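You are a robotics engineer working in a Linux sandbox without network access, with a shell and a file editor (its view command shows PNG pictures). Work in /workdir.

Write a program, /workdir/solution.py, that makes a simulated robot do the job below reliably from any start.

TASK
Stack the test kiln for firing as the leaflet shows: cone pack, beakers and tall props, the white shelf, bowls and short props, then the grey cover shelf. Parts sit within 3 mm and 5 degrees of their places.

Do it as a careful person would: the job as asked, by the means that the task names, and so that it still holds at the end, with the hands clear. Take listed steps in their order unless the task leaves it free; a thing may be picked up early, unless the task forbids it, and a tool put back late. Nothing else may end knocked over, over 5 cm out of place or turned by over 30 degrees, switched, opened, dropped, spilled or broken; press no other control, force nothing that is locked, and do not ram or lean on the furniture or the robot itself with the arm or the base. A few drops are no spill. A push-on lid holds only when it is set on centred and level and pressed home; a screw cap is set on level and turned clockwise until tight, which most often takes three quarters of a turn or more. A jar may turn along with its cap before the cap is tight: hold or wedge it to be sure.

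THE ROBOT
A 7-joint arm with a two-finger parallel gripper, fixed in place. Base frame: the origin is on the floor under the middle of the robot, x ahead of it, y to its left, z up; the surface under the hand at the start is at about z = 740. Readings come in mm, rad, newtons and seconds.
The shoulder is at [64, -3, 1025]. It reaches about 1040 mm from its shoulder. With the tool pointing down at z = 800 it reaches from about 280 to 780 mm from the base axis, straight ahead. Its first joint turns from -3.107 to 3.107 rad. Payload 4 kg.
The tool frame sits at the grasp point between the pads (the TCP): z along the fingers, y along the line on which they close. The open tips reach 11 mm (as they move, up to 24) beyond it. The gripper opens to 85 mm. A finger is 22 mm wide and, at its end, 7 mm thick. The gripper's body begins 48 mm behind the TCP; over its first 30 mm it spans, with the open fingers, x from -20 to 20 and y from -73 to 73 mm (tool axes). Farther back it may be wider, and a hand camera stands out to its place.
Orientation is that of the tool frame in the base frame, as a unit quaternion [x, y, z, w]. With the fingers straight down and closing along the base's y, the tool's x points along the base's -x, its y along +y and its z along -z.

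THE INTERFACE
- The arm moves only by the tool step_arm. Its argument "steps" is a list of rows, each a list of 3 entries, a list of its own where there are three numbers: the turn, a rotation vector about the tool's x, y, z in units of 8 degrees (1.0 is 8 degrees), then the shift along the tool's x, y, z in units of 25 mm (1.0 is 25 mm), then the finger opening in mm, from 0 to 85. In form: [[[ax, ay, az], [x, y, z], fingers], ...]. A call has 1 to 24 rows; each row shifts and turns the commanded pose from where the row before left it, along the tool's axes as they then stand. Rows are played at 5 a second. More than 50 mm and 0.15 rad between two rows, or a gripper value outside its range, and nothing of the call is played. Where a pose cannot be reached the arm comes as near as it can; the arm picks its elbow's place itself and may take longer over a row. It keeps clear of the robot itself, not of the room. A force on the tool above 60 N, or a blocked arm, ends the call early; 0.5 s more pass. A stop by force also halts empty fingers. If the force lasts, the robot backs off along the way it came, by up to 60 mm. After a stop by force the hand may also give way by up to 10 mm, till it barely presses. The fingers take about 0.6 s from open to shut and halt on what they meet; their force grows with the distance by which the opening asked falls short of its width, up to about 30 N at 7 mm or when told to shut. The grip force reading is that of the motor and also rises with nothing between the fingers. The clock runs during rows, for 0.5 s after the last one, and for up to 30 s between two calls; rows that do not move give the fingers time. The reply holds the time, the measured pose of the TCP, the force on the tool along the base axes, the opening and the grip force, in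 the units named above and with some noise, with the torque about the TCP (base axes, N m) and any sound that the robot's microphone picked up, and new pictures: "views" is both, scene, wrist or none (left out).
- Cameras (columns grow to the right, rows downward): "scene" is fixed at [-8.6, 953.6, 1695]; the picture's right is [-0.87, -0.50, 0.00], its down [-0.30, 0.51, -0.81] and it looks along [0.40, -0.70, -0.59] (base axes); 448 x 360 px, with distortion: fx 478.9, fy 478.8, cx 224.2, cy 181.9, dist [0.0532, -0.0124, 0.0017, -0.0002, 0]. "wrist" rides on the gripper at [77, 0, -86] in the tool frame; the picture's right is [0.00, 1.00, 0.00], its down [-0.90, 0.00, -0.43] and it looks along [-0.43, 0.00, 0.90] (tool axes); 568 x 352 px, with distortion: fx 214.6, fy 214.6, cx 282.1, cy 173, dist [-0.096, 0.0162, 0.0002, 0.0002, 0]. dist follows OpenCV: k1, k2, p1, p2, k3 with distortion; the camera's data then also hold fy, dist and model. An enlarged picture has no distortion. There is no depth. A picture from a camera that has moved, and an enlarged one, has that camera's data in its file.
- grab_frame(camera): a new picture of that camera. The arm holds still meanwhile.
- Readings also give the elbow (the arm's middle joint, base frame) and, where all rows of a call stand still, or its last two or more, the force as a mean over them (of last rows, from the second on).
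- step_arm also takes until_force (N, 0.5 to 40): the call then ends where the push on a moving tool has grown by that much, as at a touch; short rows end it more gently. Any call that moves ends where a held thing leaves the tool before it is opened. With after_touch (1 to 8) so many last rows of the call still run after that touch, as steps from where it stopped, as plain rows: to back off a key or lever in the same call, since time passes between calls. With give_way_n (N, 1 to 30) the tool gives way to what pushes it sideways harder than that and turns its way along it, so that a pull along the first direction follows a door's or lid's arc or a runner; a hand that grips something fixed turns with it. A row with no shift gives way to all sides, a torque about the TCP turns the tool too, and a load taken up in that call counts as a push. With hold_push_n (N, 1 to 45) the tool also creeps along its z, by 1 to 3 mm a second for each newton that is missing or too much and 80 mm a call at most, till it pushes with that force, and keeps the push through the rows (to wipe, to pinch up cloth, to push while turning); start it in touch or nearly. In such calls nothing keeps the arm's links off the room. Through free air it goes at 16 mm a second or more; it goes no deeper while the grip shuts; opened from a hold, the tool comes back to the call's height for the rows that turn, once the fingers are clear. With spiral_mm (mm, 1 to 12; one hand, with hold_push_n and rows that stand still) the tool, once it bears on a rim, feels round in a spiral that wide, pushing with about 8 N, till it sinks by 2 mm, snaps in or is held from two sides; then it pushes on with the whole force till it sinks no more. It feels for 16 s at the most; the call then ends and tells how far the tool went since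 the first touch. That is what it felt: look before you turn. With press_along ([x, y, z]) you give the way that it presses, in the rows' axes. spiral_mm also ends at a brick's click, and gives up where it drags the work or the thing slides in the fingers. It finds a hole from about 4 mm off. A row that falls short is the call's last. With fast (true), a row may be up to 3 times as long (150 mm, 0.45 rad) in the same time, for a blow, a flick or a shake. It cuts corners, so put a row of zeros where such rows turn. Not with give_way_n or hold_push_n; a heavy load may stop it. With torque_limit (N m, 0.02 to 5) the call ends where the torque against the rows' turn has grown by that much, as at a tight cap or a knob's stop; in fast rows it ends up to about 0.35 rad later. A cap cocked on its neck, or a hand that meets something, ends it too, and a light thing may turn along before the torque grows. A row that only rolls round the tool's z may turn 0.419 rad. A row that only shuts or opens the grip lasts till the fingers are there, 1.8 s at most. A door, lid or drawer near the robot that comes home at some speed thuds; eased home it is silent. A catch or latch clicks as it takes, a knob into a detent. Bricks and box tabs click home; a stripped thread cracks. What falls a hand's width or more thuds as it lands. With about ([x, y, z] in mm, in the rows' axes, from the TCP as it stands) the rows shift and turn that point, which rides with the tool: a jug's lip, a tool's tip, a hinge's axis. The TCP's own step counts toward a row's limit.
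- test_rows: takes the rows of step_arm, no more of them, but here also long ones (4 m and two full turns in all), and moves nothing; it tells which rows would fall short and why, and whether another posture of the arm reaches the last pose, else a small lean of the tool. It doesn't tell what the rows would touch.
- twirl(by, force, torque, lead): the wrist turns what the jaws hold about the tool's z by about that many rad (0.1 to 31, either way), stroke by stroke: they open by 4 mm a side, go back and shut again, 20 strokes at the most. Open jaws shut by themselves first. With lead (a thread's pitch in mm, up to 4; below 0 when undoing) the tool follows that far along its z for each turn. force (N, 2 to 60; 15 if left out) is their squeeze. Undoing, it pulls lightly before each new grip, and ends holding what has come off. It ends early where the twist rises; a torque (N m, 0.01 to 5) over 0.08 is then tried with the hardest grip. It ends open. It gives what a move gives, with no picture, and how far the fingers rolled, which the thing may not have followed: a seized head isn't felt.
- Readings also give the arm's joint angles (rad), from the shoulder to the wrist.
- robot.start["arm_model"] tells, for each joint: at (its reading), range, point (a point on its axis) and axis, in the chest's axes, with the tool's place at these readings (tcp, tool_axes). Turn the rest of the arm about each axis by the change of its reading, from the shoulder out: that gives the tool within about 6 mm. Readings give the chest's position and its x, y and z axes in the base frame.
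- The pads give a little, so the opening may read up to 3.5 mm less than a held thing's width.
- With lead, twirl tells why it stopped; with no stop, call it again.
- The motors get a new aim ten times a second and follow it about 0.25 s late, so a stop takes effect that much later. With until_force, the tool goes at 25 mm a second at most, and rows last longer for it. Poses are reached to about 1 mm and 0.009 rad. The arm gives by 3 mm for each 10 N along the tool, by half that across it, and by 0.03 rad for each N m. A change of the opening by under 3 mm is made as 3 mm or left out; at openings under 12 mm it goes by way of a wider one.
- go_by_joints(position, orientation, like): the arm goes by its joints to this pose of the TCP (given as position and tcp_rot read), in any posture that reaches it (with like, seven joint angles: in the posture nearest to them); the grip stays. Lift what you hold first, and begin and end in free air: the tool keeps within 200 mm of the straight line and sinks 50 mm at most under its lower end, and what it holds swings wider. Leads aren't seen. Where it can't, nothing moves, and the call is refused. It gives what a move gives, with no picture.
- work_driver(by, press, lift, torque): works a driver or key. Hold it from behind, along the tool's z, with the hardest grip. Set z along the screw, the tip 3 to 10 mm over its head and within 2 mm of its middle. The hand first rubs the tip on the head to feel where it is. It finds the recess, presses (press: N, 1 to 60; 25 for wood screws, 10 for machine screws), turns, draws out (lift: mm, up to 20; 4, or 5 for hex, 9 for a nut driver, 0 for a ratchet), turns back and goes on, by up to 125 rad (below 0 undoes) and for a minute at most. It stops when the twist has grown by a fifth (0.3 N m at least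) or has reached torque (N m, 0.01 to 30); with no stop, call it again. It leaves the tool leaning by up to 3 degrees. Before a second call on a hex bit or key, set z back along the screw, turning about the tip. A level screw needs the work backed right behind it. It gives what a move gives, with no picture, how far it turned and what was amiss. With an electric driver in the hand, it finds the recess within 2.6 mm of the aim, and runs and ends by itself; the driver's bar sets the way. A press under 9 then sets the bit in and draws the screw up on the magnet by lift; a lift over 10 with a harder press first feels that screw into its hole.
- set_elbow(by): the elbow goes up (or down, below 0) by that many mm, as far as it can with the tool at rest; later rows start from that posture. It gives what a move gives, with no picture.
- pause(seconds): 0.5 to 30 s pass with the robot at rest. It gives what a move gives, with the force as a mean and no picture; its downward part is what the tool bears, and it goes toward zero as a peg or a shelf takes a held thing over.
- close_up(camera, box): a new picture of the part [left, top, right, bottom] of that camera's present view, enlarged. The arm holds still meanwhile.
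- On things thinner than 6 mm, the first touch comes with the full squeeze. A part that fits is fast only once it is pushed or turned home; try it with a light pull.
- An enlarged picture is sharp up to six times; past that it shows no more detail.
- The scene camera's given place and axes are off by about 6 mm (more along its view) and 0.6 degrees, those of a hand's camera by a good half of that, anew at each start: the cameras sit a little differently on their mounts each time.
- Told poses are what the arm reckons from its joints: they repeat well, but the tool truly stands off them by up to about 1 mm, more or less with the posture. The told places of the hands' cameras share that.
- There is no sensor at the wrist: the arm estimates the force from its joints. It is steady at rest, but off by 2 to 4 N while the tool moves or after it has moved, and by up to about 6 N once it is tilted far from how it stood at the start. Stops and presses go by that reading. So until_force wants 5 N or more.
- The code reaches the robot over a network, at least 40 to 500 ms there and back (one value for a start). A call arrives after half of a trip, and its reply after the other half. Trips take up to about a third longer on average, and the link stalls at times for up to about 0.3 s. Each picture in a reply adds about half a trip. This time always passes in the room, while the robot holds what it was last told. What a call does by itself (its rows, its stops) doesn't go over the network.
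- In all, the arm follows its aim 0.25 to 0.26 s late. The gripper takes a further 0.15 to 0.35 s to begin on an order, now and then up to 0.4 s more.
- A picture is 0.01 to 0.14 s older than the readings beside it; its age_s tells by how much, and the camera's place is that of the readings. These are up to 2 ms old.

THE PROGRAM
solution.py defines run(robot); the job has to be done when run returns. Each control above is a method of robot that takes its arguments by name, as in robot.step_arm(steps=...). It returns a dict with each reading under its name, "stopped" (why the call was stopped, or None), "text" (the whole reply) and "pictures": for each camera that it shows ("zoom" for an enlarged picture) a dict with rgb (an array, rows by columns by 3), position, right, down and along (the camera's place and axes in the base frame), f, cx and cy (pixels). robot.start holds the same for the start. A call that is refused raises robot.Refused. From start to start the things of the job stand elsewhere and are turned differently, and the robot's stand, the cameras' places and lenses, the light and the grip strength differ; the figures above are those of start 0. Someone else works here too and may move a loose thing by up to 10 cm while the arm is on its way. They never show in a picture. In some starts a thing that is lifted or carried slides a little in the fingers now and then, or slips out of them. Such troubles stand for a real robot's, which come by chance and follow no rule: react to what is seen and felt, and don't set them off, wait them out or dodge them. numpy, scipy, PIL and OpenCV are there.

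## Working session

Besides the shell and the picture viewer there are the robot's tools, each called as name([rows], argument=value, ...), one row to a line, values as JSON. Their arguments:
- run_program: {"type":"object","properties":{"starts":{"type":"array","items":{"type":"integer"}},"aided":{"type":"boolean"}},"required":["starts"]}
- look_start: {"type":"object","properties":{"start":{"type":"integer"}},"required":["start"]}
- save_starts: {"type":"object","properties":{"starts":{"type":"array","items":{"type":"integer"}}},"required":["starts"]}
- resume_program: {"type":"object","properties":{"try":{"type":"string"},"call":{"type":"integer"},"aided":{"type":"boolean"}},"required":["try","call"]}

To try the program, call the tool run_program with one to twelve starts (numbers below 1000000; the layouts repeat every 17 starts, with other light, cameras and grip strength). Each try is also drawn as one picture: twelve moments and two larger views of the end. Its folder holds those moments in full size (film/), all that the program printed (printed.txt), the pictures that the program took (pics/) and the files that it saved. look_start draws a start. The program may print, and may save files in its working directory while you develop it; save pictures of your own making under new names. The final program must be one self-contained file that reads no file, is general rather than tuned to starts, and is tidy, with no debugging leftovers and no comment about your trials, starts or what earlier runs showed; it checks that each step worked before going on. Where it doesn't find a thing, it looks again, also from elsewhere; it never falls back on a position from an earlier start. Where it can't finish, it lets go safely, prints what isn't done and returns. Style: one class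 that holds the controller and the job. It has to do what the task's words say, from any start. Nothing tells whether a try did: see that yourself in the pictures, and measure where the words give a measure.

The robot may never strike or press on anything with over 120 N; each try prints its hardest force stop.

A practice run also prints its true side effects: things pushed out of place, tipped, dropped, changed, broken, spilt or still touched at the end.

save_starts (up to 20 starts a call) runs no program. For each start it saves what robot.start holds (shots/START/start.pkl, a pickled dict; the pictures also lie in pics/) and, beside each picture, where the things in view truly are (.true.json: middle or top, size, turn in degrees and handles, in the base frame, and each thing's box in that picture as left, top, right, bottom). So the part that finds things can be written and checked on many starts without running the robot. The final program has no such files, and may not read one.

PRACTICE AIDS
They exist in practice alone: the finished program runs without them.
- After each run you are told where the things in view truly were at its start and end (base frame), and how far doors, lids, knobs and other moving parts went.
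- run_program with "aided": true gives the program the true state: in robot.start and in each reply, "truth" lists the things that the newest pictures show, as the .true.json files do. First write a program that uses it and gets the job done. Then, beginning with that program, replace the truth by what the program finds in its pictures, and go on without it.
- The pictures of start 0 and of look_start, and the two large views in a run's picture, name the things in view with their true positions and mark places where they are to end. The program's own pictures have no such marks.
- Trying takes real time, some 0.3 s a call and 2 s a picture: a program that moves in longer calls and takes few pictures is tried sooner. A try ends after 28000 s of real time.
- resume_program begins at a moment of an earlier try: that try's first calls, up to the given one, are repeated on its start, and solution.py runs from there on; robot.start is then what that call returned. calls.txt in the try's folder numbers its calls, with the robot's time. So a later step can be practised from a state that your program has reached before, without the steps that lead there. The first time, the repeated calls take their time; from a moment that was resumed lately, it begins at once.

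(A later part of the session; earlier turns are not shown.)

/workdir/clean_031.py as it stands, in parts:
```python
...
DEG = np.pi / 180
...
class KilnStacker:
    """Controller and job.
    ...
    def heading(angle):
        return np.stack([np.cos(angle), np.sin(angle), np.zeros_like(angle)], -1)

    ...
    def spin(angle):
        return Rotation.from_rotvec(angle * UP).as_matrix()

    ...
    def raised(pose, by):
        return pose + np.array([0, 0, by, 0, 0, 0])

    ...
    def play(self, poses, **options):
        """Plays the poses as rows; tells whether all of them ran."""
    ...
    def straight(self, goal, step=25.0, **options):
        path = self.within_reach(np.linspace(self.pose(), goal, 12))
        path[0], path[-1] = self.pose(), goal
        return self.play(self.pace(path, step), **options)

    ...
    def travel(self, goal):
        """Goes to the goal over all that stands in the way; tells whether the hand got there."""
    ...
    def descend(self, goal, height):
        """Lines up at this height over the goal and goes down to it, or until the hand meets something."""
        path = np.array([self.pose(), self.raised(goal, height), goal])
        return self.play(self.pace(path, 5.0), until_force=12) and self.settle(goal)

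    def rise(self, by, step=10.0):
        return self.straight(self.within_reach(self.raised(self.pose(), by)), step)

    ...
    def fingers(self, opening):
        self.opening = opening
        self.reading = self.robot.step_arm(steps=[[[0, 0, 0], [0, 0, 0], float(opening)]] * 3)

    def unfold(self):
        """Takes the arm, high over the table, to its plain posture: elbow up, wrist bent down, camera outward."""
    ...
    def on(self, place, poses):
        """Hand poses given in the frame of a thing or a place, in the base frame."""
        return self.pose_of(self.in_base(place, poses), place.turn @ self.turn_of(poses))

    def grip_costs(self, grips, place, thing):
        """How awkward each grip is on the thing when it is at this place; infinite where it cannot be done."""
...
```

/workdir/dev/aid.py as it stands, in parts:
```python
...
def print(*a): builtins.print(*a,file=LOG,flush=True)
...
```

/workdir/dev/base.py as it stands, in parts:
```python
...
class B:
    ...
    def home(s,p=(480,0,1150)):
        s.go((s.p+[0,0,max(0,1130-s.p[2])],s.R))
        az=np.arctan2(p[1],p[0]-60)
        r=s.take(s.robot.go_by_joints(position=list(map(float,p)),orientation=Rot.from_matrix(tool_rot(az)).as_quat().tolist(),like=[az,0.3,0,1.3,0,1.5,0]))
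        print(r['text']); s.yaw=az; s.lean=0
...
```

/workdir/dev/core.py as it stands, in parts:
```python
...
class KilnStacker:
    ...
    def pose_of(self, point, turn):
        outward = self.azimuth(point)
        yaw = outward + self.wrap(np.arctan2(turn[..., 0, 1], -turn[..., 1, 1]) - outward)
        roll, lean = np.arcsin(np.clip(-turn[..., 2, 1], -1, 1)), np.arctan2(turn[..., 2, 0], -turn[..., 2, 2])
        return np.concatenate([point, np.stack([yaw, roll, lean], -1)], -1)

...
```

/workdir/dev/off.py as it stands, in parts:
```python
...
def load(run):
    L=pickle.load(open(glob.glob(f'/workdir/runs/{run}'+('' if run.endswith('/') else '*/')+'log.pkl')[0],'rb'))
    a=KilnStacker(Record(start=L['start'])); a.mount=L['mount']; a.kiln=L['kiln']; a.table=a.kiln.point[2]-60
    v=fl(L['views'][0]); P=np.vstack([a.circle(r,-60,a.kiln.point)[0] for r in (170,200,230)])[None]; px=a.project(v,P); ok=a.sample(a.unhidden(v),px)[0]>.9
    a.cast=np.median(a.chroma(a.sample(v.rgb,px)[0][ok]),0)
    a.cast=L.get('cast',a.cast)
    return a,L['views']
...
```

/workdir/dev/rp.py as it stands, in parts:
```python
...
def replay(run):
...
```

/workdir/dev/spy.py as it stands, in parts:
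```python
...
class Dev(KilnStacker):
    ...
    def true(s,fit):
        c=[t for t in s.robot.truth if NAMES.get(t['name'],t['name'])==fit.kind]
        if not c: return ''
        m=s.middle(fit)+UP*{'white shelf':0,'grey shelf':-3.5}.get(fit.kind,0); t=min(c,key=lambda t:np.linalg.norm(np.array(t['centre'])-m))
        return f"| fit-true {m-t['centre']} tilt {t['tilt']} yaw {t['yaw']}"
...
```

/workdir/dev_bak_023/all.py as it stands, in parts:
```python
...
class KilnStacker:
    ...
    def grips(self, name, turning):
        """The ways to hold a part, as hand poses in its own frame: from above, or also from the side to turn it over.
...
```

```bash
cd /workdir; sed -n 255,315p dev/core.py; echo -------; sed -n 262,285p dev/job.py; echo ------; cat dev/rp.py dev/r1.py dev/mkres.py dev/spy.py; sed -n 160,185p runs/031_start117/calls.txt
```

```text
        return (gap - balls[:, 3]).min(1)

    def moving_shape(self):
        balls = self.hand_shape(self.opening if self.held is None else self.held.width)
        if self.held is None:
            return balls
        load = self.outline(self.held.thing)
        load[:, :3] = load[:, :3] @ self.held.turn.T + self.held.point
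        return np.vstack([balls, load])

    # ---- moving ----

    def play(self, poses, **options):
        """Plays the poses as rows; tells whether all of them ran."""
        for first in range(0, len(poses), 24):
            point, turn = np.array(self.reading["position"]), self.measured_turn()
            rows = []
            for pose in poses[first:first + 24]:
                goal = self.turn_of(pose)
                swing = Rotation.from_matrix(turn.T @ goal).as_rotvec() / (8 * DEG)
                rows.append([swing.tolist(), (turn.T @ (pose[:3] - point) / 25).tolist(), float(self.opening)])
                point, turn = pose[:3], goal
            self.reading = self.robot.step_arm(steps=rows, **options)
            if self.reading["stopped"]:
                return False
        return True

    @staticmethod
    def pace(path, step):
        """Poses along the path, one for each row, that start and end gently and rest at the end."""
        legs = np.diff(path, axis=0)
        rows = np.maximum(np.linalg.norm(legs[:, :3], axis=1) / step, np.linalg.norm(legs[:, 3:], axis=1) / 0.125)
        along = np.concatenate([[0], np.cumsum(rows + 1e-9)])
        count = int(np.ceil(along[-1])) + 1
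        strides = np.minimum(np.minimum(np.arange(1, count + 1), np.arange(count, 0, -1)) / 2, 1)
        marks = np.concatenate([np.cumsum(strides) / strides.sum(), [1, 1]]) * along[-1]
        return np.column_stack([np.interp(marks, along, column) for column in path.T])

    def straight(self, goal, step=25.0, **options):
        path = self.within_reach(np.linspace(self.pose(), goal, 12))
        path[0], path[-1] = self.pose(), goal
        return self.play(self.pace(path, step), **options)

    def settle(self, goal):
        for _ in range(2):
            error = self.pose() - goal
            if np.linalg.norm(error[:3]) < 1.0 and np.linalg.norm(error[3:]) < 0.012:
                break
            if np.linalg.norm(error[:3]) > 15 or not self.play(np.array([goal + error / 3] * 3)):
                return False
        return np.linalg.norm(self.pose()[:3] - goal[:3]) < 3

    def sweep(self, start, goal):
        """Poses round the shoulder from start to goal. They lean less where the wrist would else flip over."""
        across = np.linspace(start, goal, 30)
        reach = np.linspace(self.apart(start, self.shoulder), self.apart(goal, self.shoulder), 30)
        bearing = np.linspace(self.azimuth(start), self.azimuth(goal), 30)
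        across[:, :2] = self.shoulder[:2] + reach[:, None] * self.heading(bearing)[:, :2]
        between, lean = across[1:-1], np.eye(6)[5]
        margins = np.outer(8 * DEG * np.sin(np.linspace(0, np.pi, len(between))), lean)
        for _ in range(20):
-------
        self.rests.append((*self.kiln.point[:2], top, KINDS["white shelf"].radius))
        later = self.grip_costs(grips, thing, thing).min()
        self.rests.pop()
        return later >= now + 1.2

    def graspable(self, thing, gone):
        """Whether the hand would have room at the thing if these others were gone."""
        known = self.things
        self.things = [other for other in known if not any(other is one for one in gone)]
        costs = self.grip_costs(self.grips[thing.kind, self.fallen(thing)], thing, thing)
        self.things = known
        return np.isfinite(costs).any()

    # ---- moving one part ----

    def approach(self, thing, place):
        """Brings the open hand just over the thing and aims it by a close look; gives the grips to use, or None."""
        for _ in range(3):
            plan = self.choose_grip(thing, place)
            if plan is None:
                return None
            grip = plan.taking
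            aim = self.on(thing, grip.pose)
            height = self.span(thing)[1] + 9 - self.lowest(aim[None], self.hand_shape(grip.opening))[0]
------
exec(open('/workdir/dev/off.py').read())
import json
from PIL import Image
def replay(run):
    start=pickle.load(open(f'/workdir/shots/{run.split("start")[1]}/start.pkl','rb')); a=KilnStacker(Record(start=start)); a.note=lambda *x:None
    calls=[int(l.split()[0]) for l in open(f'/workdir/runs/{run}/calls.txt') if 'close_up' in l]
    V={}
    for n,f in zip(calls,sorted(glob.glob(f'/workdir/runs/{run}/pics/*_zoom.png'))):
        p=json.load(open(f[:-3]+'json')); axes=a.picture_axes(p); turn=axes.T@a.eye_axes; eye=np.array(p['position'])
        V[n]=Record(rgb=np.array(Image.open(f).convert('RGB')),eye=eye,axes=axes,f=p['f'],middle=np.array([p['cx'],p['cy']])-.5,tcp=eye-turn@a.eye,turn=turn,width=85.,n=n)
    W=[a.develop(fl(V[n])) for n in calls[:8]]
    c=a.find_kiln(W[0]); a.kiln=a.orient_kiln(W[1],c); a.calibrate(W[1:])
    table=np.vstack([a.circle(r,-60,c)[0] for r in (170,200,230)]); a.cast=np.median(a.chroma(a.visible(W[0],W[0].rgb,table)),0)
    a.lay_out()
    return a,V
tilt=lambda t:np.degrees(np.arccos(np.clip(t.turn[2,2],-1,1))); yaw=lambda t:np.degrees(np.arctan2(t.turn[1,0],t.turn[0,0]))
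def note(w,f,b):
    if w=='update' or w=='admit' and (b is True or f.likeness>.55): print('  ',w,b is True,f.kind,f.point,round(tilt(f)),round(yaw(f)),f'{f.likeness:.2f}/{f.seen:.1f}')
exec(open('/workdir/dev/rp.py').read())
a,V=replay('031_start117'); print(a.kiln.point,a.mount)
D=lambda ns:[a.develop(fl(V[n])) for n in ns]
a.find_parts(D([20,22,24,26,28,30])); a.begun=True
a.things=[t for t in a.things if t.kind in('short prop','bowl','grey shelf')]
for t in a.things:
    t.inspected=True
    if t.kind=='bowl' and t.point[0]>750: t.point=np.array([482,-425,t.point[2]])
for p in a.places[:7]: a.things.append(Record(kind=p.kind,point=p.point,turn=p.turn,place=p,doubted=False,inspected=True))
a.note=note
print('search'); W=D([178,180]); a.review(W); a.find_parts(W,FAIR_FIT); print(a.missing())
for ns in ([182,184],[186,188],[191,193],[195,197]):
    print(ns,[V[n].eye for n in ns],[V[n].f for n in ns])
ims=[cv2.resize(V[n].rgb[...,::-1],(480,int(480*V[n].rgb.shape[0]/V[n].rgb.shape[1]))) for n in (170,178,180,182,184,186,188,191,193,195,197,200)]
ims=[np.pad(i[:400],((0,400-min(400,i.shape[0])),(0,0),(0,0))) for i in ims]
cv2.imwrite('/workdir/v/r1.png',np.vstack([np.hstack(ims[i:i+4]) for i in (0,4,8)]))
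pickle.dump(a.things,open('/tmp/r1.pkl','wb'))
import sys,pickle
from types import SimpleNamespace as Record
L=pickle.load(open(f'/workdir/runs/{sys.argv[1]}/log.pkl','rb')); v=[v for v in L['views'] if v.n<=int(sys.argv[2])][-1]
open('/workdir/solution.py','w').write(open('/workdir/dev/all.py').read()+open('/workdir/dev/spy.py').read()+f'''
def _mk(s):
    s.mount=np.array({L['mount'].tolist()}); s.kiln=Record(point=np.array({L['kiln'].point.tolist()}),turn=np.array({L['kiln'].turn.tolist()})); s.cast=np.array({L['cast'].tolist()}); s.table=s.kiln.point[2]-60; s.rests={[tuple(map(float,r)) for r in v.rests]}; s.begun=True
    s.things=[Record(kind=k,point=np.array(p),turn=np.array(t),place=None,doubted=False,inspected=True) for k,p,t in {[(t.kind,t.point.tolist(),t.turn.tolist()) for t in v.things]}]
    s.rests+=[(*t.point,60.0) for t in s.things if 'shelf' in t.kind and abs(t.point[2]-770)<4 and all(s.apart(t.point,r)>100 for r in s.rests)]
    return True
Dev.measure_kiln=_mk
''')
print([t.kind for t in v.things])


import pickle, time, builtins, traceback
LOG=open('log.txt','w')
def log(*a): builtins.print(*a,file=LOG,flush=True)
NAMES={'tall kiln prop':'tall prop','short kiln prop':'short prop','white kiln shelf':'white shelf','grey cover shelf':'grey shelf','small pink bowl':'bowl'}
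np.set_printoptions(precision=1,suppress=True,linewidth=200)
class Spy:
    def __init__(s,robot):
        if 'wrist' not in (robot.start.get('pictures') or {}): robot.start={**robot.start,**robot.grab_frame(camera='wrist')}
        s.r=robot; s.start=robot.start; s.Refused=robot.Refused; s.truth=[]; s.n=0; s.trace=[]
    def __getattr__(s,name):
        def f(**kw):
            r=getattr(s.r,name)(**kw); s.n+=1; s.trace.append((s.n,name,r.get('time_s'),r.get('position'),r.get('tcp_rot'),r.get('joint angles'),r.get('elbow'),r.get('stopped'),kw))
            if r.get('truth') is not None and r.get('pictures'): s.truth=r['truth']
            extra=[l for l in r['text'].split('\n') if not l.startswith(('time_s','position','tcp_rot','wrist_','width','gripper_f','joint','elbow','chest','pictures','mean force','stops so far','stopped in'))]
            if name=='go_by_joints' and s.n>2 or name=='step_arm' and r['joint angles'][5]<-.5: log('   POSTURE',s.n,name,r['joint angles'])
            if name not in('close_up','set_elbow') and (r.get('stopped') or extra): log('   CALL',s.n,name,r.get('time_s'),(r.get('stopped') or '')[:90],extra,r.get('position'),r.get('joint angles'),r.get('width'),r.get('wrist_force'))
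            return r
        return f
class Dev(KilnStacker):
    views=[]
    def look(s,points=None):
        v=KilnStacker.look(s,points); import sys
        d=Record(**{k:x for k,x in vars(v).items() if k not in('tone','clear','hue','saturation','colours')}); d.rgb=d.rgb.astype(np.uint8); d.truth=s.robot.truth; d.n=s.robot.n
        f=sys._getframe(1); f=f.f_back if f.f_code.co_name=='view_from' else f; f=f.f_back if f.f_code.co_name=='<listcomp>' else f
        d.tag=f.f_code.co_name; d.things=[Record(kind=t.kind,point=t.point,turn=t.turn,placed=t.place is not None) for t in s.things]; d.held=s.held and Record(kind=s.held.thing.kind,point=s.held.point,turn=s.held.turn,width=s.held.width); d.rests=list(s.rests)
        s.views.append(d); return v
    def true(s,fit):
        c=[t for t in s.robot.truth if NAMES.get(t['name'],t['name'])==fit.kind]
        if not c: return ''
        m=s.middle(fit)+UP*{'white shelf':0,'grey shelf':-3.5}.get(fit.kind,0); t=min(c,key=lambda t:np.linalg.norm(np.array(t['centre'])-m))
        return f"| fit-true {m-t['centre']} tilt {t['tilt']} yaw {t['yaw']}"
    def note(s,what,a,b=None):
        tilt=lambda t:np.degrees(np.arccos(np.clip(t.turn[2,2],-1,1))); yaw=lambda t:np.degrees(np.arctan2(t.turn[1,0],t.turn[0,0]) if abs(t.turn[2,2])>.8 else np.arctan2(t.turn[1,2],t.turn[0,2]))
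        n=s.robot.n; r=s.reading
        if what=='carry': log(f'{n} t={r["time_s"]} CARRY {a.kind} {a.point} tilt {tilt(a):.0f} yaw {yaw(a):.0f} -> {b.point} tilt {tilt(b):.0f}')
        elif what=='admit': log(f'  {n} admit {b} {a.kind} {a.point} tilt {tilt(a):.0f} yaw {yaw(a):.0f} like {a.likeness:.2f}/{a.seen:.1f}')
        elif what=='sweep':
            d=np.degrees(b[:,5]-a[:,5])
            if d.max()>6: log(f'  {n} sweep {s.held and s.held.thing.kind} lean cut {d.max():.0f} at {np.flatnonzero(d>1)[[0,-1]]} from {a[0,:3]} {np.degrees(a[0,3:])} to {a[-1,:3]} {np.degrees(a[-1,3:])}')
        elif what=='neighbour':
            if b[1]>.3 and b[0]<.65: log(f'  {n} neighbour {a.kind} {a.point} like {b[0]:.2f}/{b[1]:.2f}',s.true(a))
        elif what=='covered':
            if b[1]>.02 and b[0]<.75: log(f'  {n} covered {a.kind} {a.point} share {b[0]:.2f}/{b[1]:.2f}',s.true(a))
        elif what=='shut': log(f'  {n} shut w={r["width"]} hand {np.degrees(s.pose()[3:])} F={r["wrist_force"]}')
        elif what=='down': log(f'  {n} down off {a.point-b.point} F={r["wrist_force"]} hand {np.degrees(s.pose()[3:])} J3={r["joint angles"][2]}')
        else: log(f'  {n} {what} {s.views[-1].tag} {a.kind} like {a.likeness:.2f}/{getattr(a,"seen",0):.1f} moved {a.point-b.point} turned {np.degrees(Rotation.from_matrix(a.turn@b.turn.T).as_rotvec())}',s.true(a))
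def run(robot):
    a=Dev(Spy(robot)); t=time.time()
    try: a.run()
    except Exception: log(traceback.format_exc()); raise
    finally:
        pickle.dump(dict(trace=a.robot.trace,views=a.views,mount=a.mount,kiln=a.kiln,cast=a.cast,start={k:v for k,v in robot.start.items()}),open('log.pkl','wb')); log('real',round(time.time()-t),'cpu',round(time.process_time()),'kiln',a.kiln and a.kiln.point)
160 288.3 s close_up
161 291.1 s step_arm
162 291.3 s close_up
163 295.6 s step_arm
164 295.8 s close_up
165 298.9 s set_elbow
166 302.6 s step_arm
167 302.7 s close_up
168 307.8 s step_arm
169 309.0 s step_arm
170 309.2 s close_up
171 309.5 s close_up
172 311.9 s step_arm
173 313.2 s step_arm
174 315.8 s step_arm
175 317.8 s step_arm
176 320.1 s step_arm
177 322.2 s step_arm
178 322.4 s close_up
179 324.8 s step_arm
180 324.9 s close_up
181 339.0 s step_arm
182 339.2 s close_up
183 341.5 s step_arm
184 341.6 s close_up
185 344.2 s step_arm
```

```bash
cd /workdir; ls runs/031_start117 runs/031_start117/film; cat runs/031_start117/printed.txt; ls runs | tail -20; grep -n "CALL" runs/027_start90/log.txt | head; grep -n "shut" runs/027_start*/log.txt | head -0; for r in runs/027_start* runs/026_start* runs/025_start*; do grep -B3 "shut w=1[3-7]" $r/log.txt | grep -E "shut" | tr '\n' ';' ; echo; done
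```

```text
runs/031_start117:
calls.txt
film
film.png
pics
printed.txt
solution.py

runs/031_start117/film:
00_0s.png
01_29s.png
02_57s.png
03_92s.png
04_117s.png
05_148s.png
06_175s.png
07_220s.png
08_273s.png
09_344s.png
10_428s.png
11_517s.png
Looking again for the bowl.
Looking again for the white shelf.
Looking again for the cone pack.
Not finished: the hand finds no way to take the cone pack. Not in place: cone pack, blue beaker, yellow beaker, green beaker, tall prop, tall prop, tall prop, white shelf, bowl, bowl, bowl, short prop, short prop, short prop, grey shelf.
030_start106
030_start107
030_start108
030_start109
030_start110
030_start111
030_start112
030_start113
031_start114
031_start115
031_start116
031_start117
031_start118
031_start119
031_start120
031_start121
031_start122
031_start123
031_start124
031_start125
58:   CALL 42 step_arm 563.7 stopped in row 5: the force on the tool changed by as much as was asked; the commanded pos [] [725.7, 57.8, 791.1] [-0.133, 1.122, -0.595, 0.962, 0.604, 1.134, -0.407] 16.1 [-2.2, 0.6, -1.6]
61:   CALL 45 step_arm 569.4 stopped in row 10: the force on the tool changed by as much as was asked; the commanded po [] [726.1, 58.0, 791.6] [-0.134, 1.141, -0.595, 0.906, 0.562, 1.182, -0.368] 16.1 [-2.9, 0.1, -0.6]
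64:   CALL 48 step_arm 575.0 stopped in row 10: the force on the tool changed by as much as was asked; the commanded po [] [725.8, 58.1, 790.8] [-0.126, 1.148, -0.581, 0.883, 0.543, 1.201, -0.353] 16.5 [-3.9, 0.5, 1.3]
166:   CALL 120 step_arm 779.6 stopped in row 2: the force on the tool passed its limit at 77 N (the readings are from af [] [749.3, -522.1, 795.8] [-0.525, 1.283, 0.096, 0.599, 0.304, 0.738, -0.695] 15.6 [-3.2, -0.5, 4.1]
169:   CALL 126 step_arm 792.3 stopped in row 8: the force on the tool changed by as much as was asked; the commanded pos [] [741.0, -2.7, 804.6] [0.344, 0.892, 0.314, 1.552, 0.56, 0.276, -1.23] 15.6 [-2.5, -1.0, 0.0]
172:   CALL 129 step_arm 797.8 stopped in row 10: the force on the tool changed by as much as was asked; the commanded po [] [741.4, -2.3, 804.6] [0.332, 0.89, 0.3, 1.543, 0.543, 0.291, -1.206] 15.6 [-1.5, 0.9, -0.3]
175:   CALL 132 step_arm 803.5 stopped in row 10: the force on the tool changed by as much as was asked; the commanded po [] [741.3, -2.0, 804.7] [0.344, 0.894, 0.318, 1.548, 0.532, 0.281, -1.203] 15.6 [-3.6, 0.9, 0.0]
  37 shut w=16.1 hand [ 0.4 -0.2  5. ] F=[-1.6, 2.6, -1.2];  120 shut w=15.6 hand [-60.2  -0.1  35.4] F=[-3.2, -0.5, 4.1];
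  208 shut w=15.8 hand [-0.1  0.3  5.2] F=[-2.0, -0.6, 1.9];  312 shut w=15.8 hand [-5.2 -0.  25. ] F=[-2.2, 0.4, 1.9];
  151 shut w=16.0 hand [34.7 -0.2 20. ] F=[0.1, 2.8, -0.8];  258 shut w=16.0 hand [-1.8 -0.2  2.8] F=[-4.0, 1.7, -2.8];

  147 shut w=16.0 hand [-0.1  0.2 20. ] F=[-0.5, -0.8, 2.6];  252 shut w=16.0 hand [-16.1  -0.    2.4] F=[-1.3, 0.8, 1.2];
  161 shut w=16.0 hand [ 0.1 -0.4  7.5] F=[0.1, 0.3, 0.1];  309 shut w=16.0 hand [-8.9 -0.2 27.6] F=[-1.9, -0.5, 1.6];
  147 shut w=15.8 hand [21.4 -0.   0. ] F=[2.4, -1.1, -0.7];  306 shut w=15.8 hand [-62.2   0.2  22.5] F=[1.0, -0.6, -0.7];
  167 shut w=16.0 hand [-18.1  -0.    5. ] F=[0.0, -0.6, 2.0];  336 shut w=16.0 hand [-5.  -0.1 12.5] F=[-0.4, -1.6, 0.1];
  147 shut w=16.0 hand [-7.  -0.1  2.4] F=[0.2, -1.3, 0.6];  267 shut w=16.0 hand [-40.7   0.1  19.6] F=[-0.5, -1.7, -0.1];
  145 shut w=15.8 hand [-14.1   0.    5. ] F=[0.8, -1.4, 1.4];  1143 shut w=15.8 hand [-6.3 -0.3 24.8] F=[1.4, -1.7, 2.2];
  161 shut w=16.0 hand [ 1.  -0.  17.6] F=[0.6, -0.6, 1.6];  336 shut w=16.0 hand [ 0.6  0.1 12.7] F=[0.5, -0.7, 2.6];
  221 shut w=16.0 hand [ 4.1 -0.2 24.8] F=[-1.6, -0.2, 0.6];  376 shut w=16.0 hand [-5.5  0.   2.8] F=[-1.0, 1.3, 2.1];
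  149 shut w=16.1 hand [-0.5 -0.  17.6] F=[0.2, 2.1, -0.2];  321 shut w=16.1 hand [ 0.1 -0.  12.6] F=[0.4, 1.0, -0.8];
  200 shut w=16.0 hand [ 1.2  0.2 17.6] F=[-0.8, -1.6, 3.0];  318 shut w=16.0 hand [ 0.7  0.  12.5] F=[-0.6, -2.5, 1.3];
```

```bash
cd /workdir; ls runs/031_start117/pics | head -5; ls runs/031_start117/pics | wc -l; python3 - <<'E'
exec(open('/workdir/dev/rp.py').read())
a,V=replay('031_start117')
ns=[n for n in V if 166<n<200]; print(ns)
ims=[cv2.resize(V[n].rgb[...,::-1],(640,int(640*V[n].rgb.shape[0]/V[n].rgb.shape[1]))) for n in (170,171,178,180,182,186)]
ims=[np.pad(i[:480],((0,480-min(480,i.shape[0])),(0,0),(0,0))) for i in ims]
cv2.imwrite('/workdir/v/r3.png',np.vstack([np.hstack(ims[i:i+3]) for i in (0,3)]))
print(V[170].tcp, np.degrees(a.pose_of(V[170].tcp,V[170].turn)[3:]))
E
```

```text
000_scene.json
000_scene.png
000_wrist.json
000_wrist.png
005_zoom.json
216
[167, 170, 171, 178, 180, 182, 184, 186, 188, 191, 193, 195, 197]
[784.01  84.51 813.16] [-0.37  0.01  7.35]
```

View /workdir/v/r3.png

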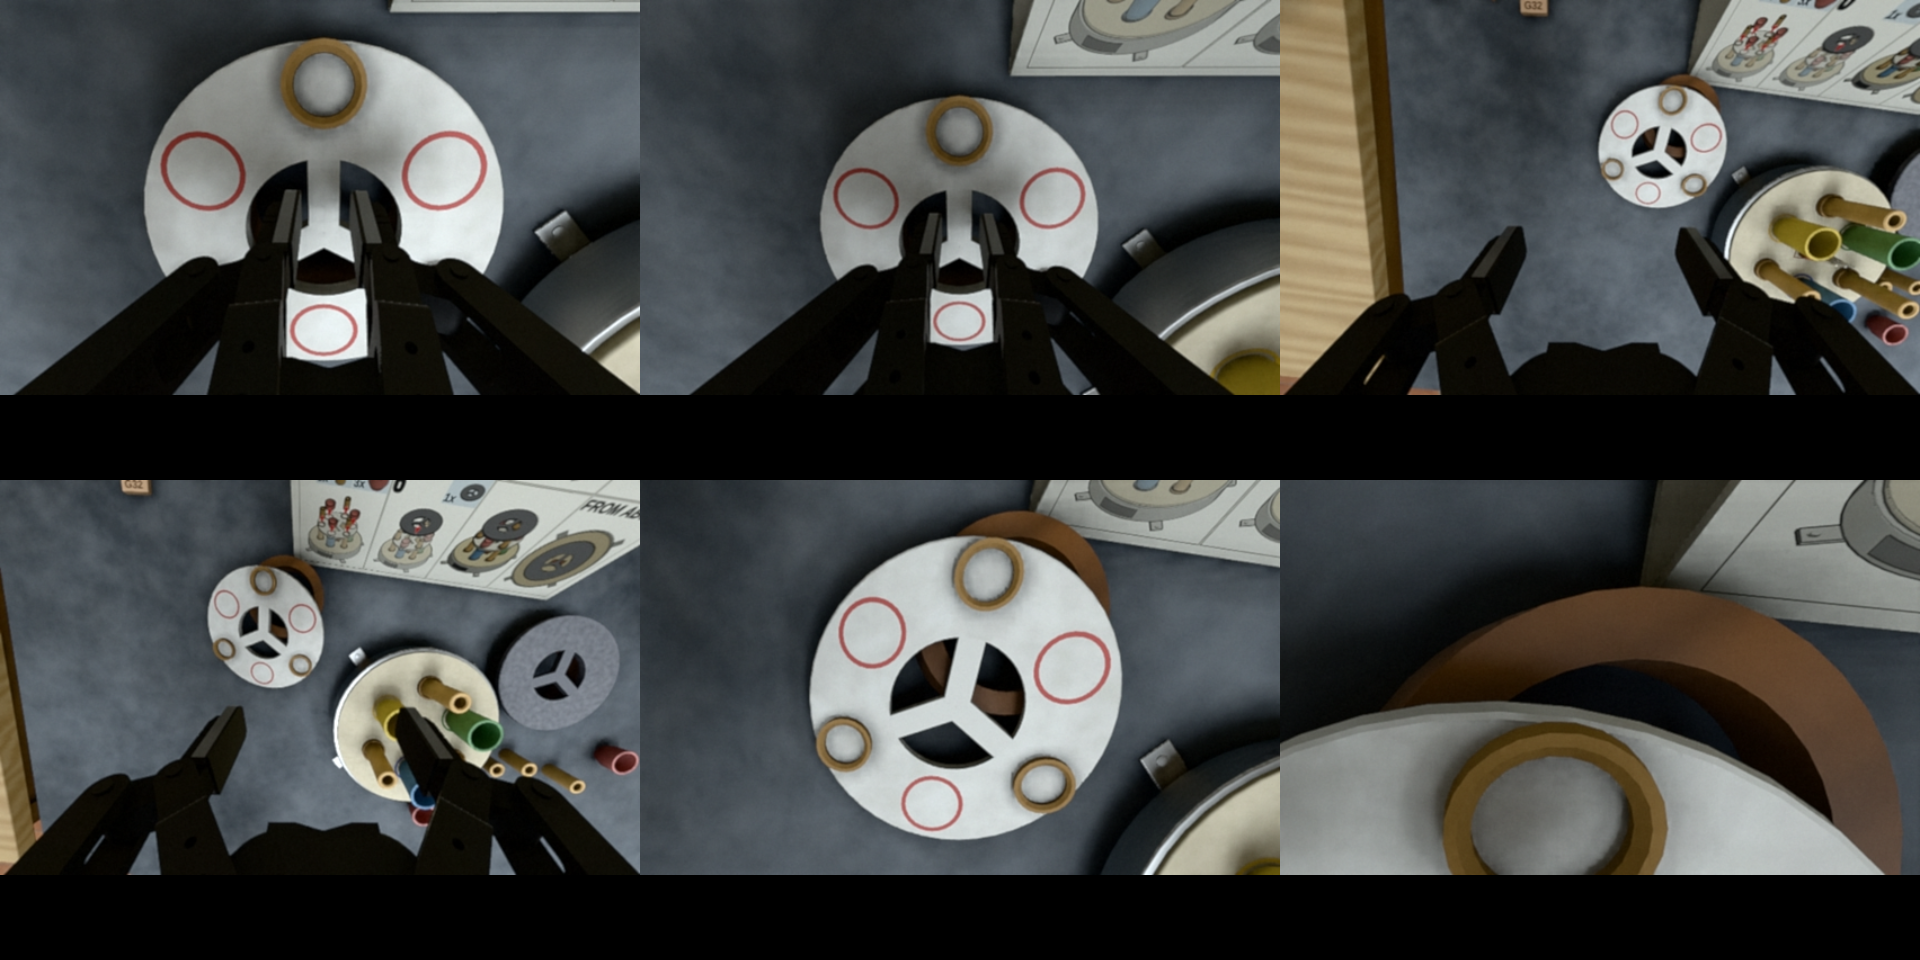

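```bash
cd /workdir; cat > solution.py <<'E'
import numpy as np
from scipy.spatial.transform import Rotation as R
def run(robot):
    rng=np.random.default_rng(0)
    r=robot.start; p0=np.array(r['position']); T0=R.from_quat(r['tcp_rot'])
    print(p0,r['width'],r['wrist_force'])
    n=0
    for i in range(400):
        r=robot.step_arm(steps=[[[0,0,0],[0,0,0],0.0]]*3)
        if r['stopped'] or i<3 or i%50==0: print(i,r['stopped'],r['position'],r['width'],r['wrist_force'],r['wrist_torque'])
        if r['stopped']:
            n+=1; robot.close_up(camera='wrist',box=[0,0,568,352])
        r=robot.step_arm(steps=[[[0,0,0],[0,0,0],23.0]]*3)
        if r['stopped']: print('open',i,r['stopped'])
        T=R.from_quat(r['tcp_rot']); g=p0+rng.uniform(-1,1,3)*[1,1.2,1]; G=T0*R.from_rotvec(np.radians(rng.uniform(-1,1,3)*[.5,.5,1.5]))
        r=robot.step_arm(steps=[[((T.inv()*G).as_rotvec()/np.radians(8)).tolist(),(T.inv().apply(g-r['position'])/25).tolist(),23.0]])
        if r['stopped']: print('move',i,r['stopped'])
    print('spikes',n)
    robot.close_up(camera='wrist',box=[0,0,568,352])
E
```

```text
(no output)
```

resume_program(try="031_start117", call=172)

```text
start 117: the program ran to its end; ended at 2111 s after 1203 calls; force stops 1, the hardest at 68 N; side effects: none; picture: runs/033_start117/film.png
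truly, at the start (base frame, mm): tall kiln prop middle [463.0, 215.0, 777.0], turned 2.0 degrees; tall kiln prop middle [412.0, -100.0, 777.0], turned -61.0 degrees; tall kiln prop middle [333.0, 27.0, 777.0], turned 148.0 degrees; short kiln prop middle [584.0, -338.0, 765.0], turned 102.0 degrees; short kiln prop middle [592.0, -393.0, 765.0], turned -160.0 degrees; short kiln prop middle [570.0, -488.0, 765.0], turned 44.0 degrees; white kiln shelf middle [765.0, 85.0, 774.0], turned -90.0 degrees; grey cover shelf middle [758.0, -396.0, 771.0], turned -95.0 degrees; blue beaker middle [599.0, 4.0, 769.0], turned -31.0 degrees; small pink bowl middle [794.0, -140.0, 756.0], turned -2.0 degrees; green beaker middle [561.0, 105.0, 769.0], turned -44.0 degrees; small pink bowl middle [461.0, -248.0, 756.0], turned -47.0 degrees; yellow beaker middle [643.0, 265.0, 769.0], turned -68.0 degrees; small pink bowl middle [618.0, -581.0, 756.0], turned -163.0 degrees; cone pack middle [337.0, -429.0, 763.0], turned 173.0 degrees
truly, at the end (base frame, mm): tall kiln prop middle [602.0, -245.0, 837.0], turned -58.0 degrees; tall kiln prop middle [716.0, -179.0, 837.0], turned -51.0 degrees; tall kiln prop middle [602.0, -114.0, 837.0], turned 117.0 degrees; short kiln prop middle [584.0, -338.0, 765.0], turned 102.0 degrees; short kiln prop middle [592.0, -393.0, 765.0], turned -160.0 degrees; short kiln prop middle [570.0, -488.0, 765.0], turned 44.0 degrees; white kiln shelf middle [763.0, 85.0, 763.0], turned -92.0 degrees; grey cover shelf middle [758.0, -396.0, 771.0], turned -95.0 degrees; blue beaker middle [575.0, -180.0, 829.0], turned -30.0 degrees; small pink bowl middle [482.0, -425.0, 756.0], turned -32.0 degrees; green beaker middle [672.0, -235.0, 829.0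], turned -74.0 degrees; small pink bowl middle [461.0, -248.0, 756.0], turned -47.0 degrees; yellow beaker middle [672.0, -124.0, 829.0], turned -78.0 degrees; small pink bowl middle [618.0, -581.0, 756.0], turned -163.0 degrees; cone pack middle [640.0, -180.0, 823.0], turned -90.0 degrees; shelf rest middle [877.0, 96.0, 755.0], turned -41.0 degrees
[783.6  84.5 791.3] 23.2 [-1.4, -0.2, 0.1]
0 stopped in row 2: the force on the tool passed its limit at 68 N (the readings are from after the stop); the commanded pose is now the measured one [784.1, 82.7, 795.0] 15.2 [-0.8, -2.3, 5.0] [-0.14, 0.22, -0.11]
1 None [784.9, 84.9, 795.3] 16.0 [-1.2, -0.9, 8.0] [-0.17, 0.4, -0.04]
2 None [786.0, 85.0, 795.1] 16.7 [0.9, -0.8, 9.7] [-0.11, 0.53, -0.01]
move 8 stopped in row 1: the arm was blocked (hand on something outside); the commanded pose is now the measured one
move 17 stopped in row 1: the arm was blocked (hand on something outside); the commanded pose is now the measured one
move 27 stopped in row 1: the arm was blocked (hand on something outside); the commanded pose is now the measured one
move 39 stopped in row 1: the arm was blocked (hand on something outside); the commanded pose is now the measured one
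50 None [784.5, 85.4, 793.2] 16.0 [-0.8, 1.4, 20.7] [0.14, 0.06, -0.02]
move 57 stopped in row 1: the arm was blocked (hand on something outside); the commanded pose is now the measured one
85 stopped in row 3: the arm was blocked (hand on something outside); the commanded pose is now the measured one [783.7, 84.3, 793.0] 16.0 [-3.6, -0.8, 1.6] [0.02, 0.02, 0.11]
100 None [783.3, 86.2, 792.4] 16.0 [-5.1, 2.9, 18.6] [0.26, 0.08, -0.02]
150 None [783.8, 85.4, 791.1] 16.0 [-2.0, -1.5, -0.2] [0.27, 0.01, 0.04]
200 None [784.4, 83.8, 792.6] 16.0 [0.4, -0.4, 1.0] [-0.04, 0.4, -0.11]
250 None [783.2, 85.7, 791.2] 16.0 [-0.1, -1.5, 0.5] [0.06, 0.13, -0.09]
300 None [783.8, 84.1, 791.8] 16.0 [-1.0, -0.4, -0.5] [0.25, -0.12, -0.02]
350 None [783.0, 83.8, 791.8] 16.0 [-0.3, 0.1, 0.3] [-0.02, 0.04, 0.11]
spikes 2
```

```bash
cd /workdir; cat > solution.py <<'E'
import numpy as np
def run(robot):
    def show(tag,r): print(tag,r['time_s'],r['stopped'],r['position'],r['width'],r['gripper_force'],r['wrist_force'],r['wrist_torque'])
    show('start',robot.start)
    robot.close_up(camera='wrist',box=[0,0,568,352])
    for w in (20,17,14,11,0):
        show(w,robot.step_arm(steps=[[[0,0,0],[0,0,0],float(w)]]*3))
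        robot.close_up(camera='wrist',box=[180,120,390,300])
    robot.close_up(camera='wrist',box=[0,0,568,352])
E
```

```text
(no output)
```

resume_program(try="031_start117", call=172)

```text
start 117: the program ran to its end; ended at 321 s after 12 calls; force stops 0; side effects: kiln shelf mid is still touched; picture: runs/034_start117/film.png
truly, at the start (base frame, mm): tall kiln prop middle [463.0, 215.0, 777.0], turned 2.0 degrees; tall kiln prop middle [412.0, -100.0, 777.0], turned -61.0 degrees; tall kiln prop middle [333.0, 27.0, 777.0], turned 148.0 degrees; short kiln prop middle [584.0, -338.0, 765.0], turned 102.0 degrees; short kiln prop middle [592.0, -393.0, 765.0], turned -160.0 degrees; short kiln prop middle [570.0, -488.0, 765.0], turned 44.0 degrees; white kiln shelf middle [765.0, 85.0, 774.0], turned -90.0 degrees; grey cover shelf middle [758.0, -396.0, 771.0], turned -95.0 degrees; blue beaker middle [599.0, 4.0, 769.0], turned -31.0 degrees; small pink bowl middle [794.0, -140.0, 756.0], turned -2.0 degrees; green beaker middle [561.0, 105.0, 769.0], turned -44.0 degrees; small pink bowl middle [461.0, -248.0, 756.0], turned -47.0 degrees; yellow beaker middle [643.0, 265.0, 769.0], turned -68.0 degrees; small pink bowl middle [618.0, -581.0, 756.0], turned -163.0 degrees; cone pack middle [337.0, -429.0, 763.0], turned 173.0 degrees
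truly, at the end (base frame, mm): tall kiln prop middle [602.0, -245.0, 837.0], turned -58.0 degrees; tall kiln prop middle [716.0, -179.0, 837.0], turned -51.0 degrees; tall kiln prop middle [602.0, -114.0, 837.0], turned 117.0 degrees; short kiln prop middle [584.0, -338.0, 765.0], turned 102.0 degrees; short kiln prop middle [592.0, -393.0, 765.0], turned -160.0 degrees; short kiln prop middle [570.0, -488.0, 765.0], turned 44.0 degrees; white kiln shelf middle [765.0, 85.0, 775.0], turned -90.0 degrees; grey cover shelf middle [758.0, -396.0, 771.0], turned -95.0 degrees; blue beaker middle [575.0, -180.0, 829.0], turned -30.0 degrees; small pink bowl middle [482.0, -425.0, 756.0], turned -32.0 degrees; green beaker middle [672.0, -235.0, 829.0], turned -74.0 degrees; small pink bowl middle [461.0, -248.0, 756.0], turned -47.0 degrees; yellow beaker middle [672.0, -124.0, 829.0], turned -78.0 degrees; small pink bowl middle [618.0, -581.0, 756.0], turned -163.0 degrees; cone pack middle [640.0, -180.0, 823.0], turned -90.0 degrees; shelf rest middle [765.0, 85.0, 755.0], turned -90.0 degrees
start 311.9 None [783.6, 84.5, 791.3] 23.2 0.1 [-1.4, -0.2, 0.1] [-0.06, 0.16, -0.09]
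20 313.4 None [783.8, 84.5, 791.7] 20.3 0.1 [-1.5, 0.1, 0.4] [-0.19, 0.05, 0.05]
17 315.4 None [783.8, 84.5, 791.7] 17.3 0.0 [-1.5, 0.1, 0.5] [-0.2, 0.05, 0.05]
14 316.9 None [783.8, 84.6, 791.7] 16.0 17.5 [-0.7, 0.2, -0.6] [-0.1, 0.15, 0.06]
11 318.5 None [783.8, 84.6, 791.7] 16.0 21.2 [-0.6, 0.3, -0.3] [-0.13, 0.43, -0.01]
0 320.0 None [783.7, 84.6, 791.7] 16.0 35.5 [-0.4, 0.2, -0.4] [0.11, 0.26, -0.05]
```

```bash
cd /workdir; cat > solution.py <<'E'
import numpy as np
from scipy.spatial.transform import Rotation as R
def run(robot):
    rng=np.random.default_rng(1)
    r=robot.start; p0=np.array(r['position']); T0=R.from_quat(r['tcp_rot'])
    robot.pause(seconds=1)
    n=0; F=[]
    for i in range(900):
        r=robot.step_arm(steps=[[[0,0,0],[0,0,0],0.0]]*3); F.append(np.linalg.norm(r['wrist_force']))
        if r['stopped'] or i<2 or i%150==0: print(i,(r['stopped'] or '')[:70],r['position'],r['width'],r['wrist_force'],r['wrist_torque'])
        if r['stopped']:
            n+=1; robot.close_up(camera='wrist',box=[0,0,568,352])
        r=robot.step_arm(steps=[[[0,0,0],[0,0,0],23.0]]*3)
        if r['stopped']: print('open',i,r['stopped'][:70])
        T=R.from_quat(r['tcp_rot']); g=p0+rng.uniform(-1,1,3)*[.6,1.0,.6]; G=T0*R.from_rotvec(np.radians(rng.uniform(-1,1,3)*[.3,.3,1.0]))
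        r=robot.step_arm(steps=[[((T.inv()*G).as_rotvec()/np.radians(8)).tolist(),(T.inv().apply(g-r['position'])/25).tolist(),23.0]])
        if r['stopped']: print('move',i,r['stopped'][:50])
    print('spikes',n,np.percentile(F,[50,90,99,100]))
    robot.close_up(camera='wrist',box=[0,0,568,352])
E
```

```text
(no output)
```

resume_program(try="031_start117", call=172)

```text
start 117: the program ran to its end; ended at 4202 s after 2705 calls; force stops 0; side effects: none; picture: runs/035_start117/film.png
truly, at the start (base frame, mm): tall kiln prop middle [463.0, 215.0, 777.0], turned 2.0 degrees; tall kiln prop middle [412.0, -100.0, 777.0], turned -61.0 degrees; tall kiln prop middle [333.0, 27.0, 777.0], turned 148.0 degrees; short kiln prop middle [584.0, -338.0, 765.0], turned 102.0 degrees; short kiln prop middle [592.0, -393.0, 765.0], turned -160.0 degrees; short kiln prop middle [570.0, -488.0, 765.0], turned 44.0 degrees; white kiln shelf middle [765.0, 85.0, 774.0], turned -90.0 degrees; grey cover shelf middle [758.0, -396.0, 771.0], turned -95.0 degrees; blue beaker middle [599.0, 4.0, 769.0], turned -31.0 degrees; small pink bowl middle [794.0, -140.0, 756.0], turned -2.0 degrees; green beaker middle [561.0, 105.0, 769.0], turned -44.0 degrees; small pink bowl middle [461.0, -248.0, 756.0], turned -47.0 degrees; yellow beaker middle [643.0, 265.0, 769.0], turned -68.0 degrees; small pink bowl middle [618.0, -581.0, 756.0], turned -163.0 degrees; cone pack middle [337.0, -429.0, 763.0], turned 173.0 degrees
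truly, at the end (base frame, mm): tall kiln prop middle [602.0, -245.0, 837.0], turned -58.0 degrees; tall kiln prop middle [716.0, -179.0, 837.0], turned -51.0 degrees; tall kiln prop middle [602.0, -114.0, 837.0], turned 117.0 degrees; short kiln prop middle [584.0, -338.0, 765.0], turned 102.0 degrees; short kiln prop middle [592.0, -393.0, 765.0], turned -160.0 degrees; short kiln prop middle [570.0, -488.0, 765.0], turned 44.0 degrees; white kiln shelf middle [772.0, 100.0, 751.0], turned -73.0 degrees; grey cover shelf middle [758.0, -396.0, 771.0], turned -95.0 degrees; blue beaker middle [575.0, -180.0, 829.0], turned -30.0 degrees; small pink bowl middle [482.0, -425.0, 756.0], turned -32.0 degrees; green beaker middle [672.0, -235.0, 829.0], turned -74.0 degrees; small pink bowl middle [461.0, -248.0, 756.0], turned -47.0 degrees; yellow beaker middle [672.0, -124.0, 829.0], turned -78.0 degrees; small pink bowl middle [618.0, -581.0, 756.0], turned -163.0 degrees; cone pack middle [640.0, -180.0, 823.0], turned -90.0 degrees; shelf rest middle [812.0, -50.0, 755.0], turned -47.0 degrees
0  [783.6, 84.4, 791.3] 16.0 [-2.2, -0.7, 0.1] [0.1, 0.04, 0.08]
1  [783.3, 85.5, 791.5] 16.0 [-1.7, -1.7, 0.1] [-0.11, 0.37, -0.03]
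150  [783.1, 85.5, 791.3] 16.7 [-0.6, 0.4, 0.1] [0.33, 0.16, -0.23]
300  [783.6, 85.2, 791.0] 16.3 [-0.2, -0.2, -1.2] [0.34, 0.19, -0.05]
450  [783.0, 84.1, 792.6] 15.6 [-1.1, -1.5, 0.4] [0.05, 0.04, -0.06]
582 stopped in row 3: the held thing left the tool; the commanded pose is  [784.2, 83.2, 795.0] 0.0 [-1.2, -1.7, 1.6] [0.23, 0.21, -0.05]
592 stopped in row 3: the held thing left the tool; the commanded pose is  [783.7, 83.2, 794.4] 0.0 [-0.2, 0.1, 1.4] [-0.05, 0.5, 0.04]
600  [784.3, 86.2, 793.4] 0.0 [0.8, 3.7, 15.2] [-0.06, 0.41, -0.14]
610 stopped in row 3: the held thing left the tool; the commanded pose is  [782.8, 84.3, 793.1] 0.0 [-2.0, -0.6, 2.7] [-0.12, 0.28, 0.1]
750  [784.0, 85.3, 792.1] 0.0 [-0.2, -0.3, 0.4] [-0.06, 0.31, 0.04]
spikes 3 [ 1.77059256  3.00233176 20.9233143  27.70487322]
```

```bash
cd /workdir; cp clean_031.py solution.py; python3 - <<'E'
import json,glob,collections
seen={}
for f in sorted(glob.glob('shots/*/pics/*scene.true.json')):
    s=int(f.split('/')[1]); T=json.load(open(f)); T=T if isinstance(T,list) else T.get('things',T)
    seen.setdefault(s%17,[]).append((s,[(t['name'][:7],t.get('centre'),t.get('yaw')) for t in T if 'shelf' in t['name']]))
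for k in sorted(seen):
    for x in seen[k][:2]: print(k,x)
E
sed -n 1,30p dev/aid.py
```

```text
0 (0, [('white k', [761.0, 224.0, 774.0], -95.0), ('grey co', [765.0, -345.0, 771.0], -90.0)])
1 (1, [('white k', [740.0, 281.0, 774.0], -79.0), ('grey co', [763.0, -194.0, 771.0], -88.0)])
2 (2, [('white k', [756.0, 390.0, 774.0], -89.0), ('grey co', [765.0, -145.0, 771.0], -90.0)])
3 (3, [('white k', [749.0, 35.0, 774.0], -97.0), ('grey co', [744.0, -432.0, 771.0], -88.0), ('shelf r', [749.0, 35.0, 755.0], -97.0)])
4 (4, [('white k', [711.0, 161.0, 774.0], -91.0), ('grey co', [736.0, -312.0, 771.0], -90.0), ('shelf r', [711.0, 161.0, 755.0], -91.0)])
5 (5, [('white k', [765.0, -15.0, 774.0], -90.0), ('grey co', [765.0, -545.0, 771.0], -90.0)])
6 (6, [('white k', [765.0, 335.0, 774.0], -90.0), ('grey co', [722.0, -175.0, 771.0], -106.0)])
7 (7, [('white k', [765.0, 85.0, 774.0], -90.0), ('grey co', [734.0, -456.0, 771.0], -98.0), ('shelf r', [765.0, 85.0, 755.0], -90.0)])
8 (8, [('white k', [740.0, 62.0, 774.0], -69.0), ('grey co', [761.0, -425.0, 771.0], -92.0)])
9 (9, [('white k', [710.0, 254.0, 774.0], -108.0), ('grey co', [760.0, -253.0, 771.0], -95.0)])
10 (10, [('white k', [746.0, 42.0, 774.0], -97.0), ('grey co', [712.0, -513.0, 771.0], -71.0), ('shelf r', [746.0, 42.0, 755.0], -97.0)])
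11 (11, [('white k', [744.0, 139.0, 774.0], -104.0), ('grey co', [741.0, -429.0, 771.0], -96.0), ('shelf r', [744.0, 139.0, 755.0], -104.0)])
12 (114, [('white k', [757.0, 315.0, 774.0], -89.0), ('grey co', [765.0, -245.0, 771.0], -90.0)])
12 (12, [('white k', [757.0, 315.0, 774.0], -89.0), ('grey co', [765.0, -245.0, 771.0], -90.0)])
13 (13, [('white k', [760.0, 398.0, 774.0], -86.0), ('grey co', [741.0, -108.0, 771.0], -95.0)])
14 (14, [('white k', [764.0, 299.0, 774.0], -91.0), ('grey co', [765.0, -245.0, 771.0], -90.0), ('shelf r', [764.0, 299.0, 755.0], -91.0)])
15 (117, [('white k', [765.0, 85.0, 774.0], -90.0), ('grey co', [758.0, -396.0, 771.0], -95.0)])
15 (15, [('white k', [765.0, 85.0, 774.0], -90.0), ('grey co', [757.0, -397.0, 771.0], -95.0), ('shelf r', [765.0, 85.0, 755.0], -90.0)])
16 (16, [('white k', [706.0, 449.0, 774.0], -56.0), ('grey co', [743.0, -117.0, 771.0], -92.0), ('shelf r', [743.0, -117.0, 755.0], -92.0)])

import pickle, time, sys, os, builtins
LOG=open('log.txt','w')
def print(*a): builtins.print(*a,file=LOG,flush=True)
NAMES={'tall kiln prop':'tall prop','short kiln prop':'short prop','white kiln shelf':'white shelf','grey cover shelf':'grey shelf','small pink bowl':'bowl'}
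np.set_printoptions(precision=2,suppress=True,linewidth=200)
class Spy:
    def __init__(s,robot): s.r=robot; s.start=robot.start; s.Refused=robot.Refused; s.truth=[]; s.n=0
    def __getattr__(s,name):
        def f(**kw):
            r=getattr(s.r,name)(**kw); s.n+=1
            if r.get('truth') is not None and r.get('pictures'): s.truth=r['truth']
            extra=[l for l in r['text'].split('\n') if not l.startswith(('time_s','position','tcp_rot','wrist_','width','gripper_f','joint','elbow','chest','pictures','mean force'))]
            if name!='close_up' and (r.get('stopped') or extra): print('   call',s.n,name,r.get('time_s'),r.get('stopped'),extra,r.get('position'),r.get('joint angles'),r.get('width'))
            return r
        return f
class Aided(KilnStacker):
    views=[]; tag='kiln'
    def look(s,points=None,tag=None):
        v=KilnStacker.look(s,points); d=Record(**vars(v)); d.rgb=d.rgb.astype(np.uint8); d.truth=s.robot.truth; d.tag=tag or s.tag; d.n=s.robot.n
        s.views.append(d); return v
    def update(s):
        for t in s.robot.truth:
            n=NAMES.get(t['name'],t['name'])
            if n not in KINDS: continue
            p=np.array([*t['centre'][:2],t['foot_top_z'][0]+7*('shelf' in n)])
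            yaw=(t['yaw']+90*('shelf' in n))*DEG
            same=[x for x in s.things if x.kind==n]
            near=min(same,key=lambda x:np.linalg.norm(x.point-p),default=None)
            full=len(same)>=(3 if n in('bowl','tall prop','short prop') else 1)
```

```bash
cd /workdir; (sed '/^def run(robot)/,$d' clean_031.py; cat <<'E'
def run(robot):
    truth=[t for t in robot.start['truth'] if t['name'] in('white kiln shelf','grey cover shelf')]
    a=KilnStacker(robot); a.unfold(); seed=int(abs(robot.start['pictures']['scene']['position'][0])*100); rng=np.random.default_rng(seed)
    for k,t0 in enumerate(truth):
        name='white shelf' if 'white' in t0['name'] else 'grey shelf'; gentle=(seed+k)%2
        mk=lambda t:Record(kind=name,point=np.array([*t['centre'][:2],770.]),turn=a.spin((t['yaw']+90)*DEG))
        thing=mk(t0); grips=a.grips[name,False]; c=a.grip_costs(grips,thing,thing); g=grips[c.argmin()]
        goal=a.on(thing,g.pose); a.opening=g.opening
        a.travel(a.raised(goal,120)); a.straight(a.raised(goal,25)); a.descend(goal,22)
        out=''; home=goal.copy(); along=a.heading(goal[3])
        for i in range(400):
            if gentle: a.fingers(14.)
            if not(gentle and a.reading['stopped']): a.fingers(0.)
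            r=a.reading
            if r['stopped'] or abs(r['width']-16)>1.5: out=f"EVENT {(r['stopped'] or '')[:62]} w={r['width']}"; break
            a.fingers(g.opening)
            if i%20==19:
                T=robot.grab_frame(camera='wrist')['truth']; s=[t for t in T if t['name']==t0['name']]
                if s:
                    d=np.array(s[0]['centre'])-t0['centre']
                    if abs(d[2])>1.5: out=f'EVENT sunk {d}'; break
                    if np.linalg.norm(d)>10: out=f'drift {d}'; break
                    goal[:3]=home[:3]+along*(d@along)
            a.play(np.array([goal+rng.uniform(-1,1,6)*[.8,.8,.6,DEG,.2*DEG,.2*DEG]]))
        a.fingers(g.opening); a.rise(150,20)
        print('gentle' if gentle else 'hard',name,t0['yaw'],'lean',round(goal[5]/DEG),'n',i+1,out)
E
) > solution.py; python3 -m py_compile solution.py
```

```text
(no output)
```

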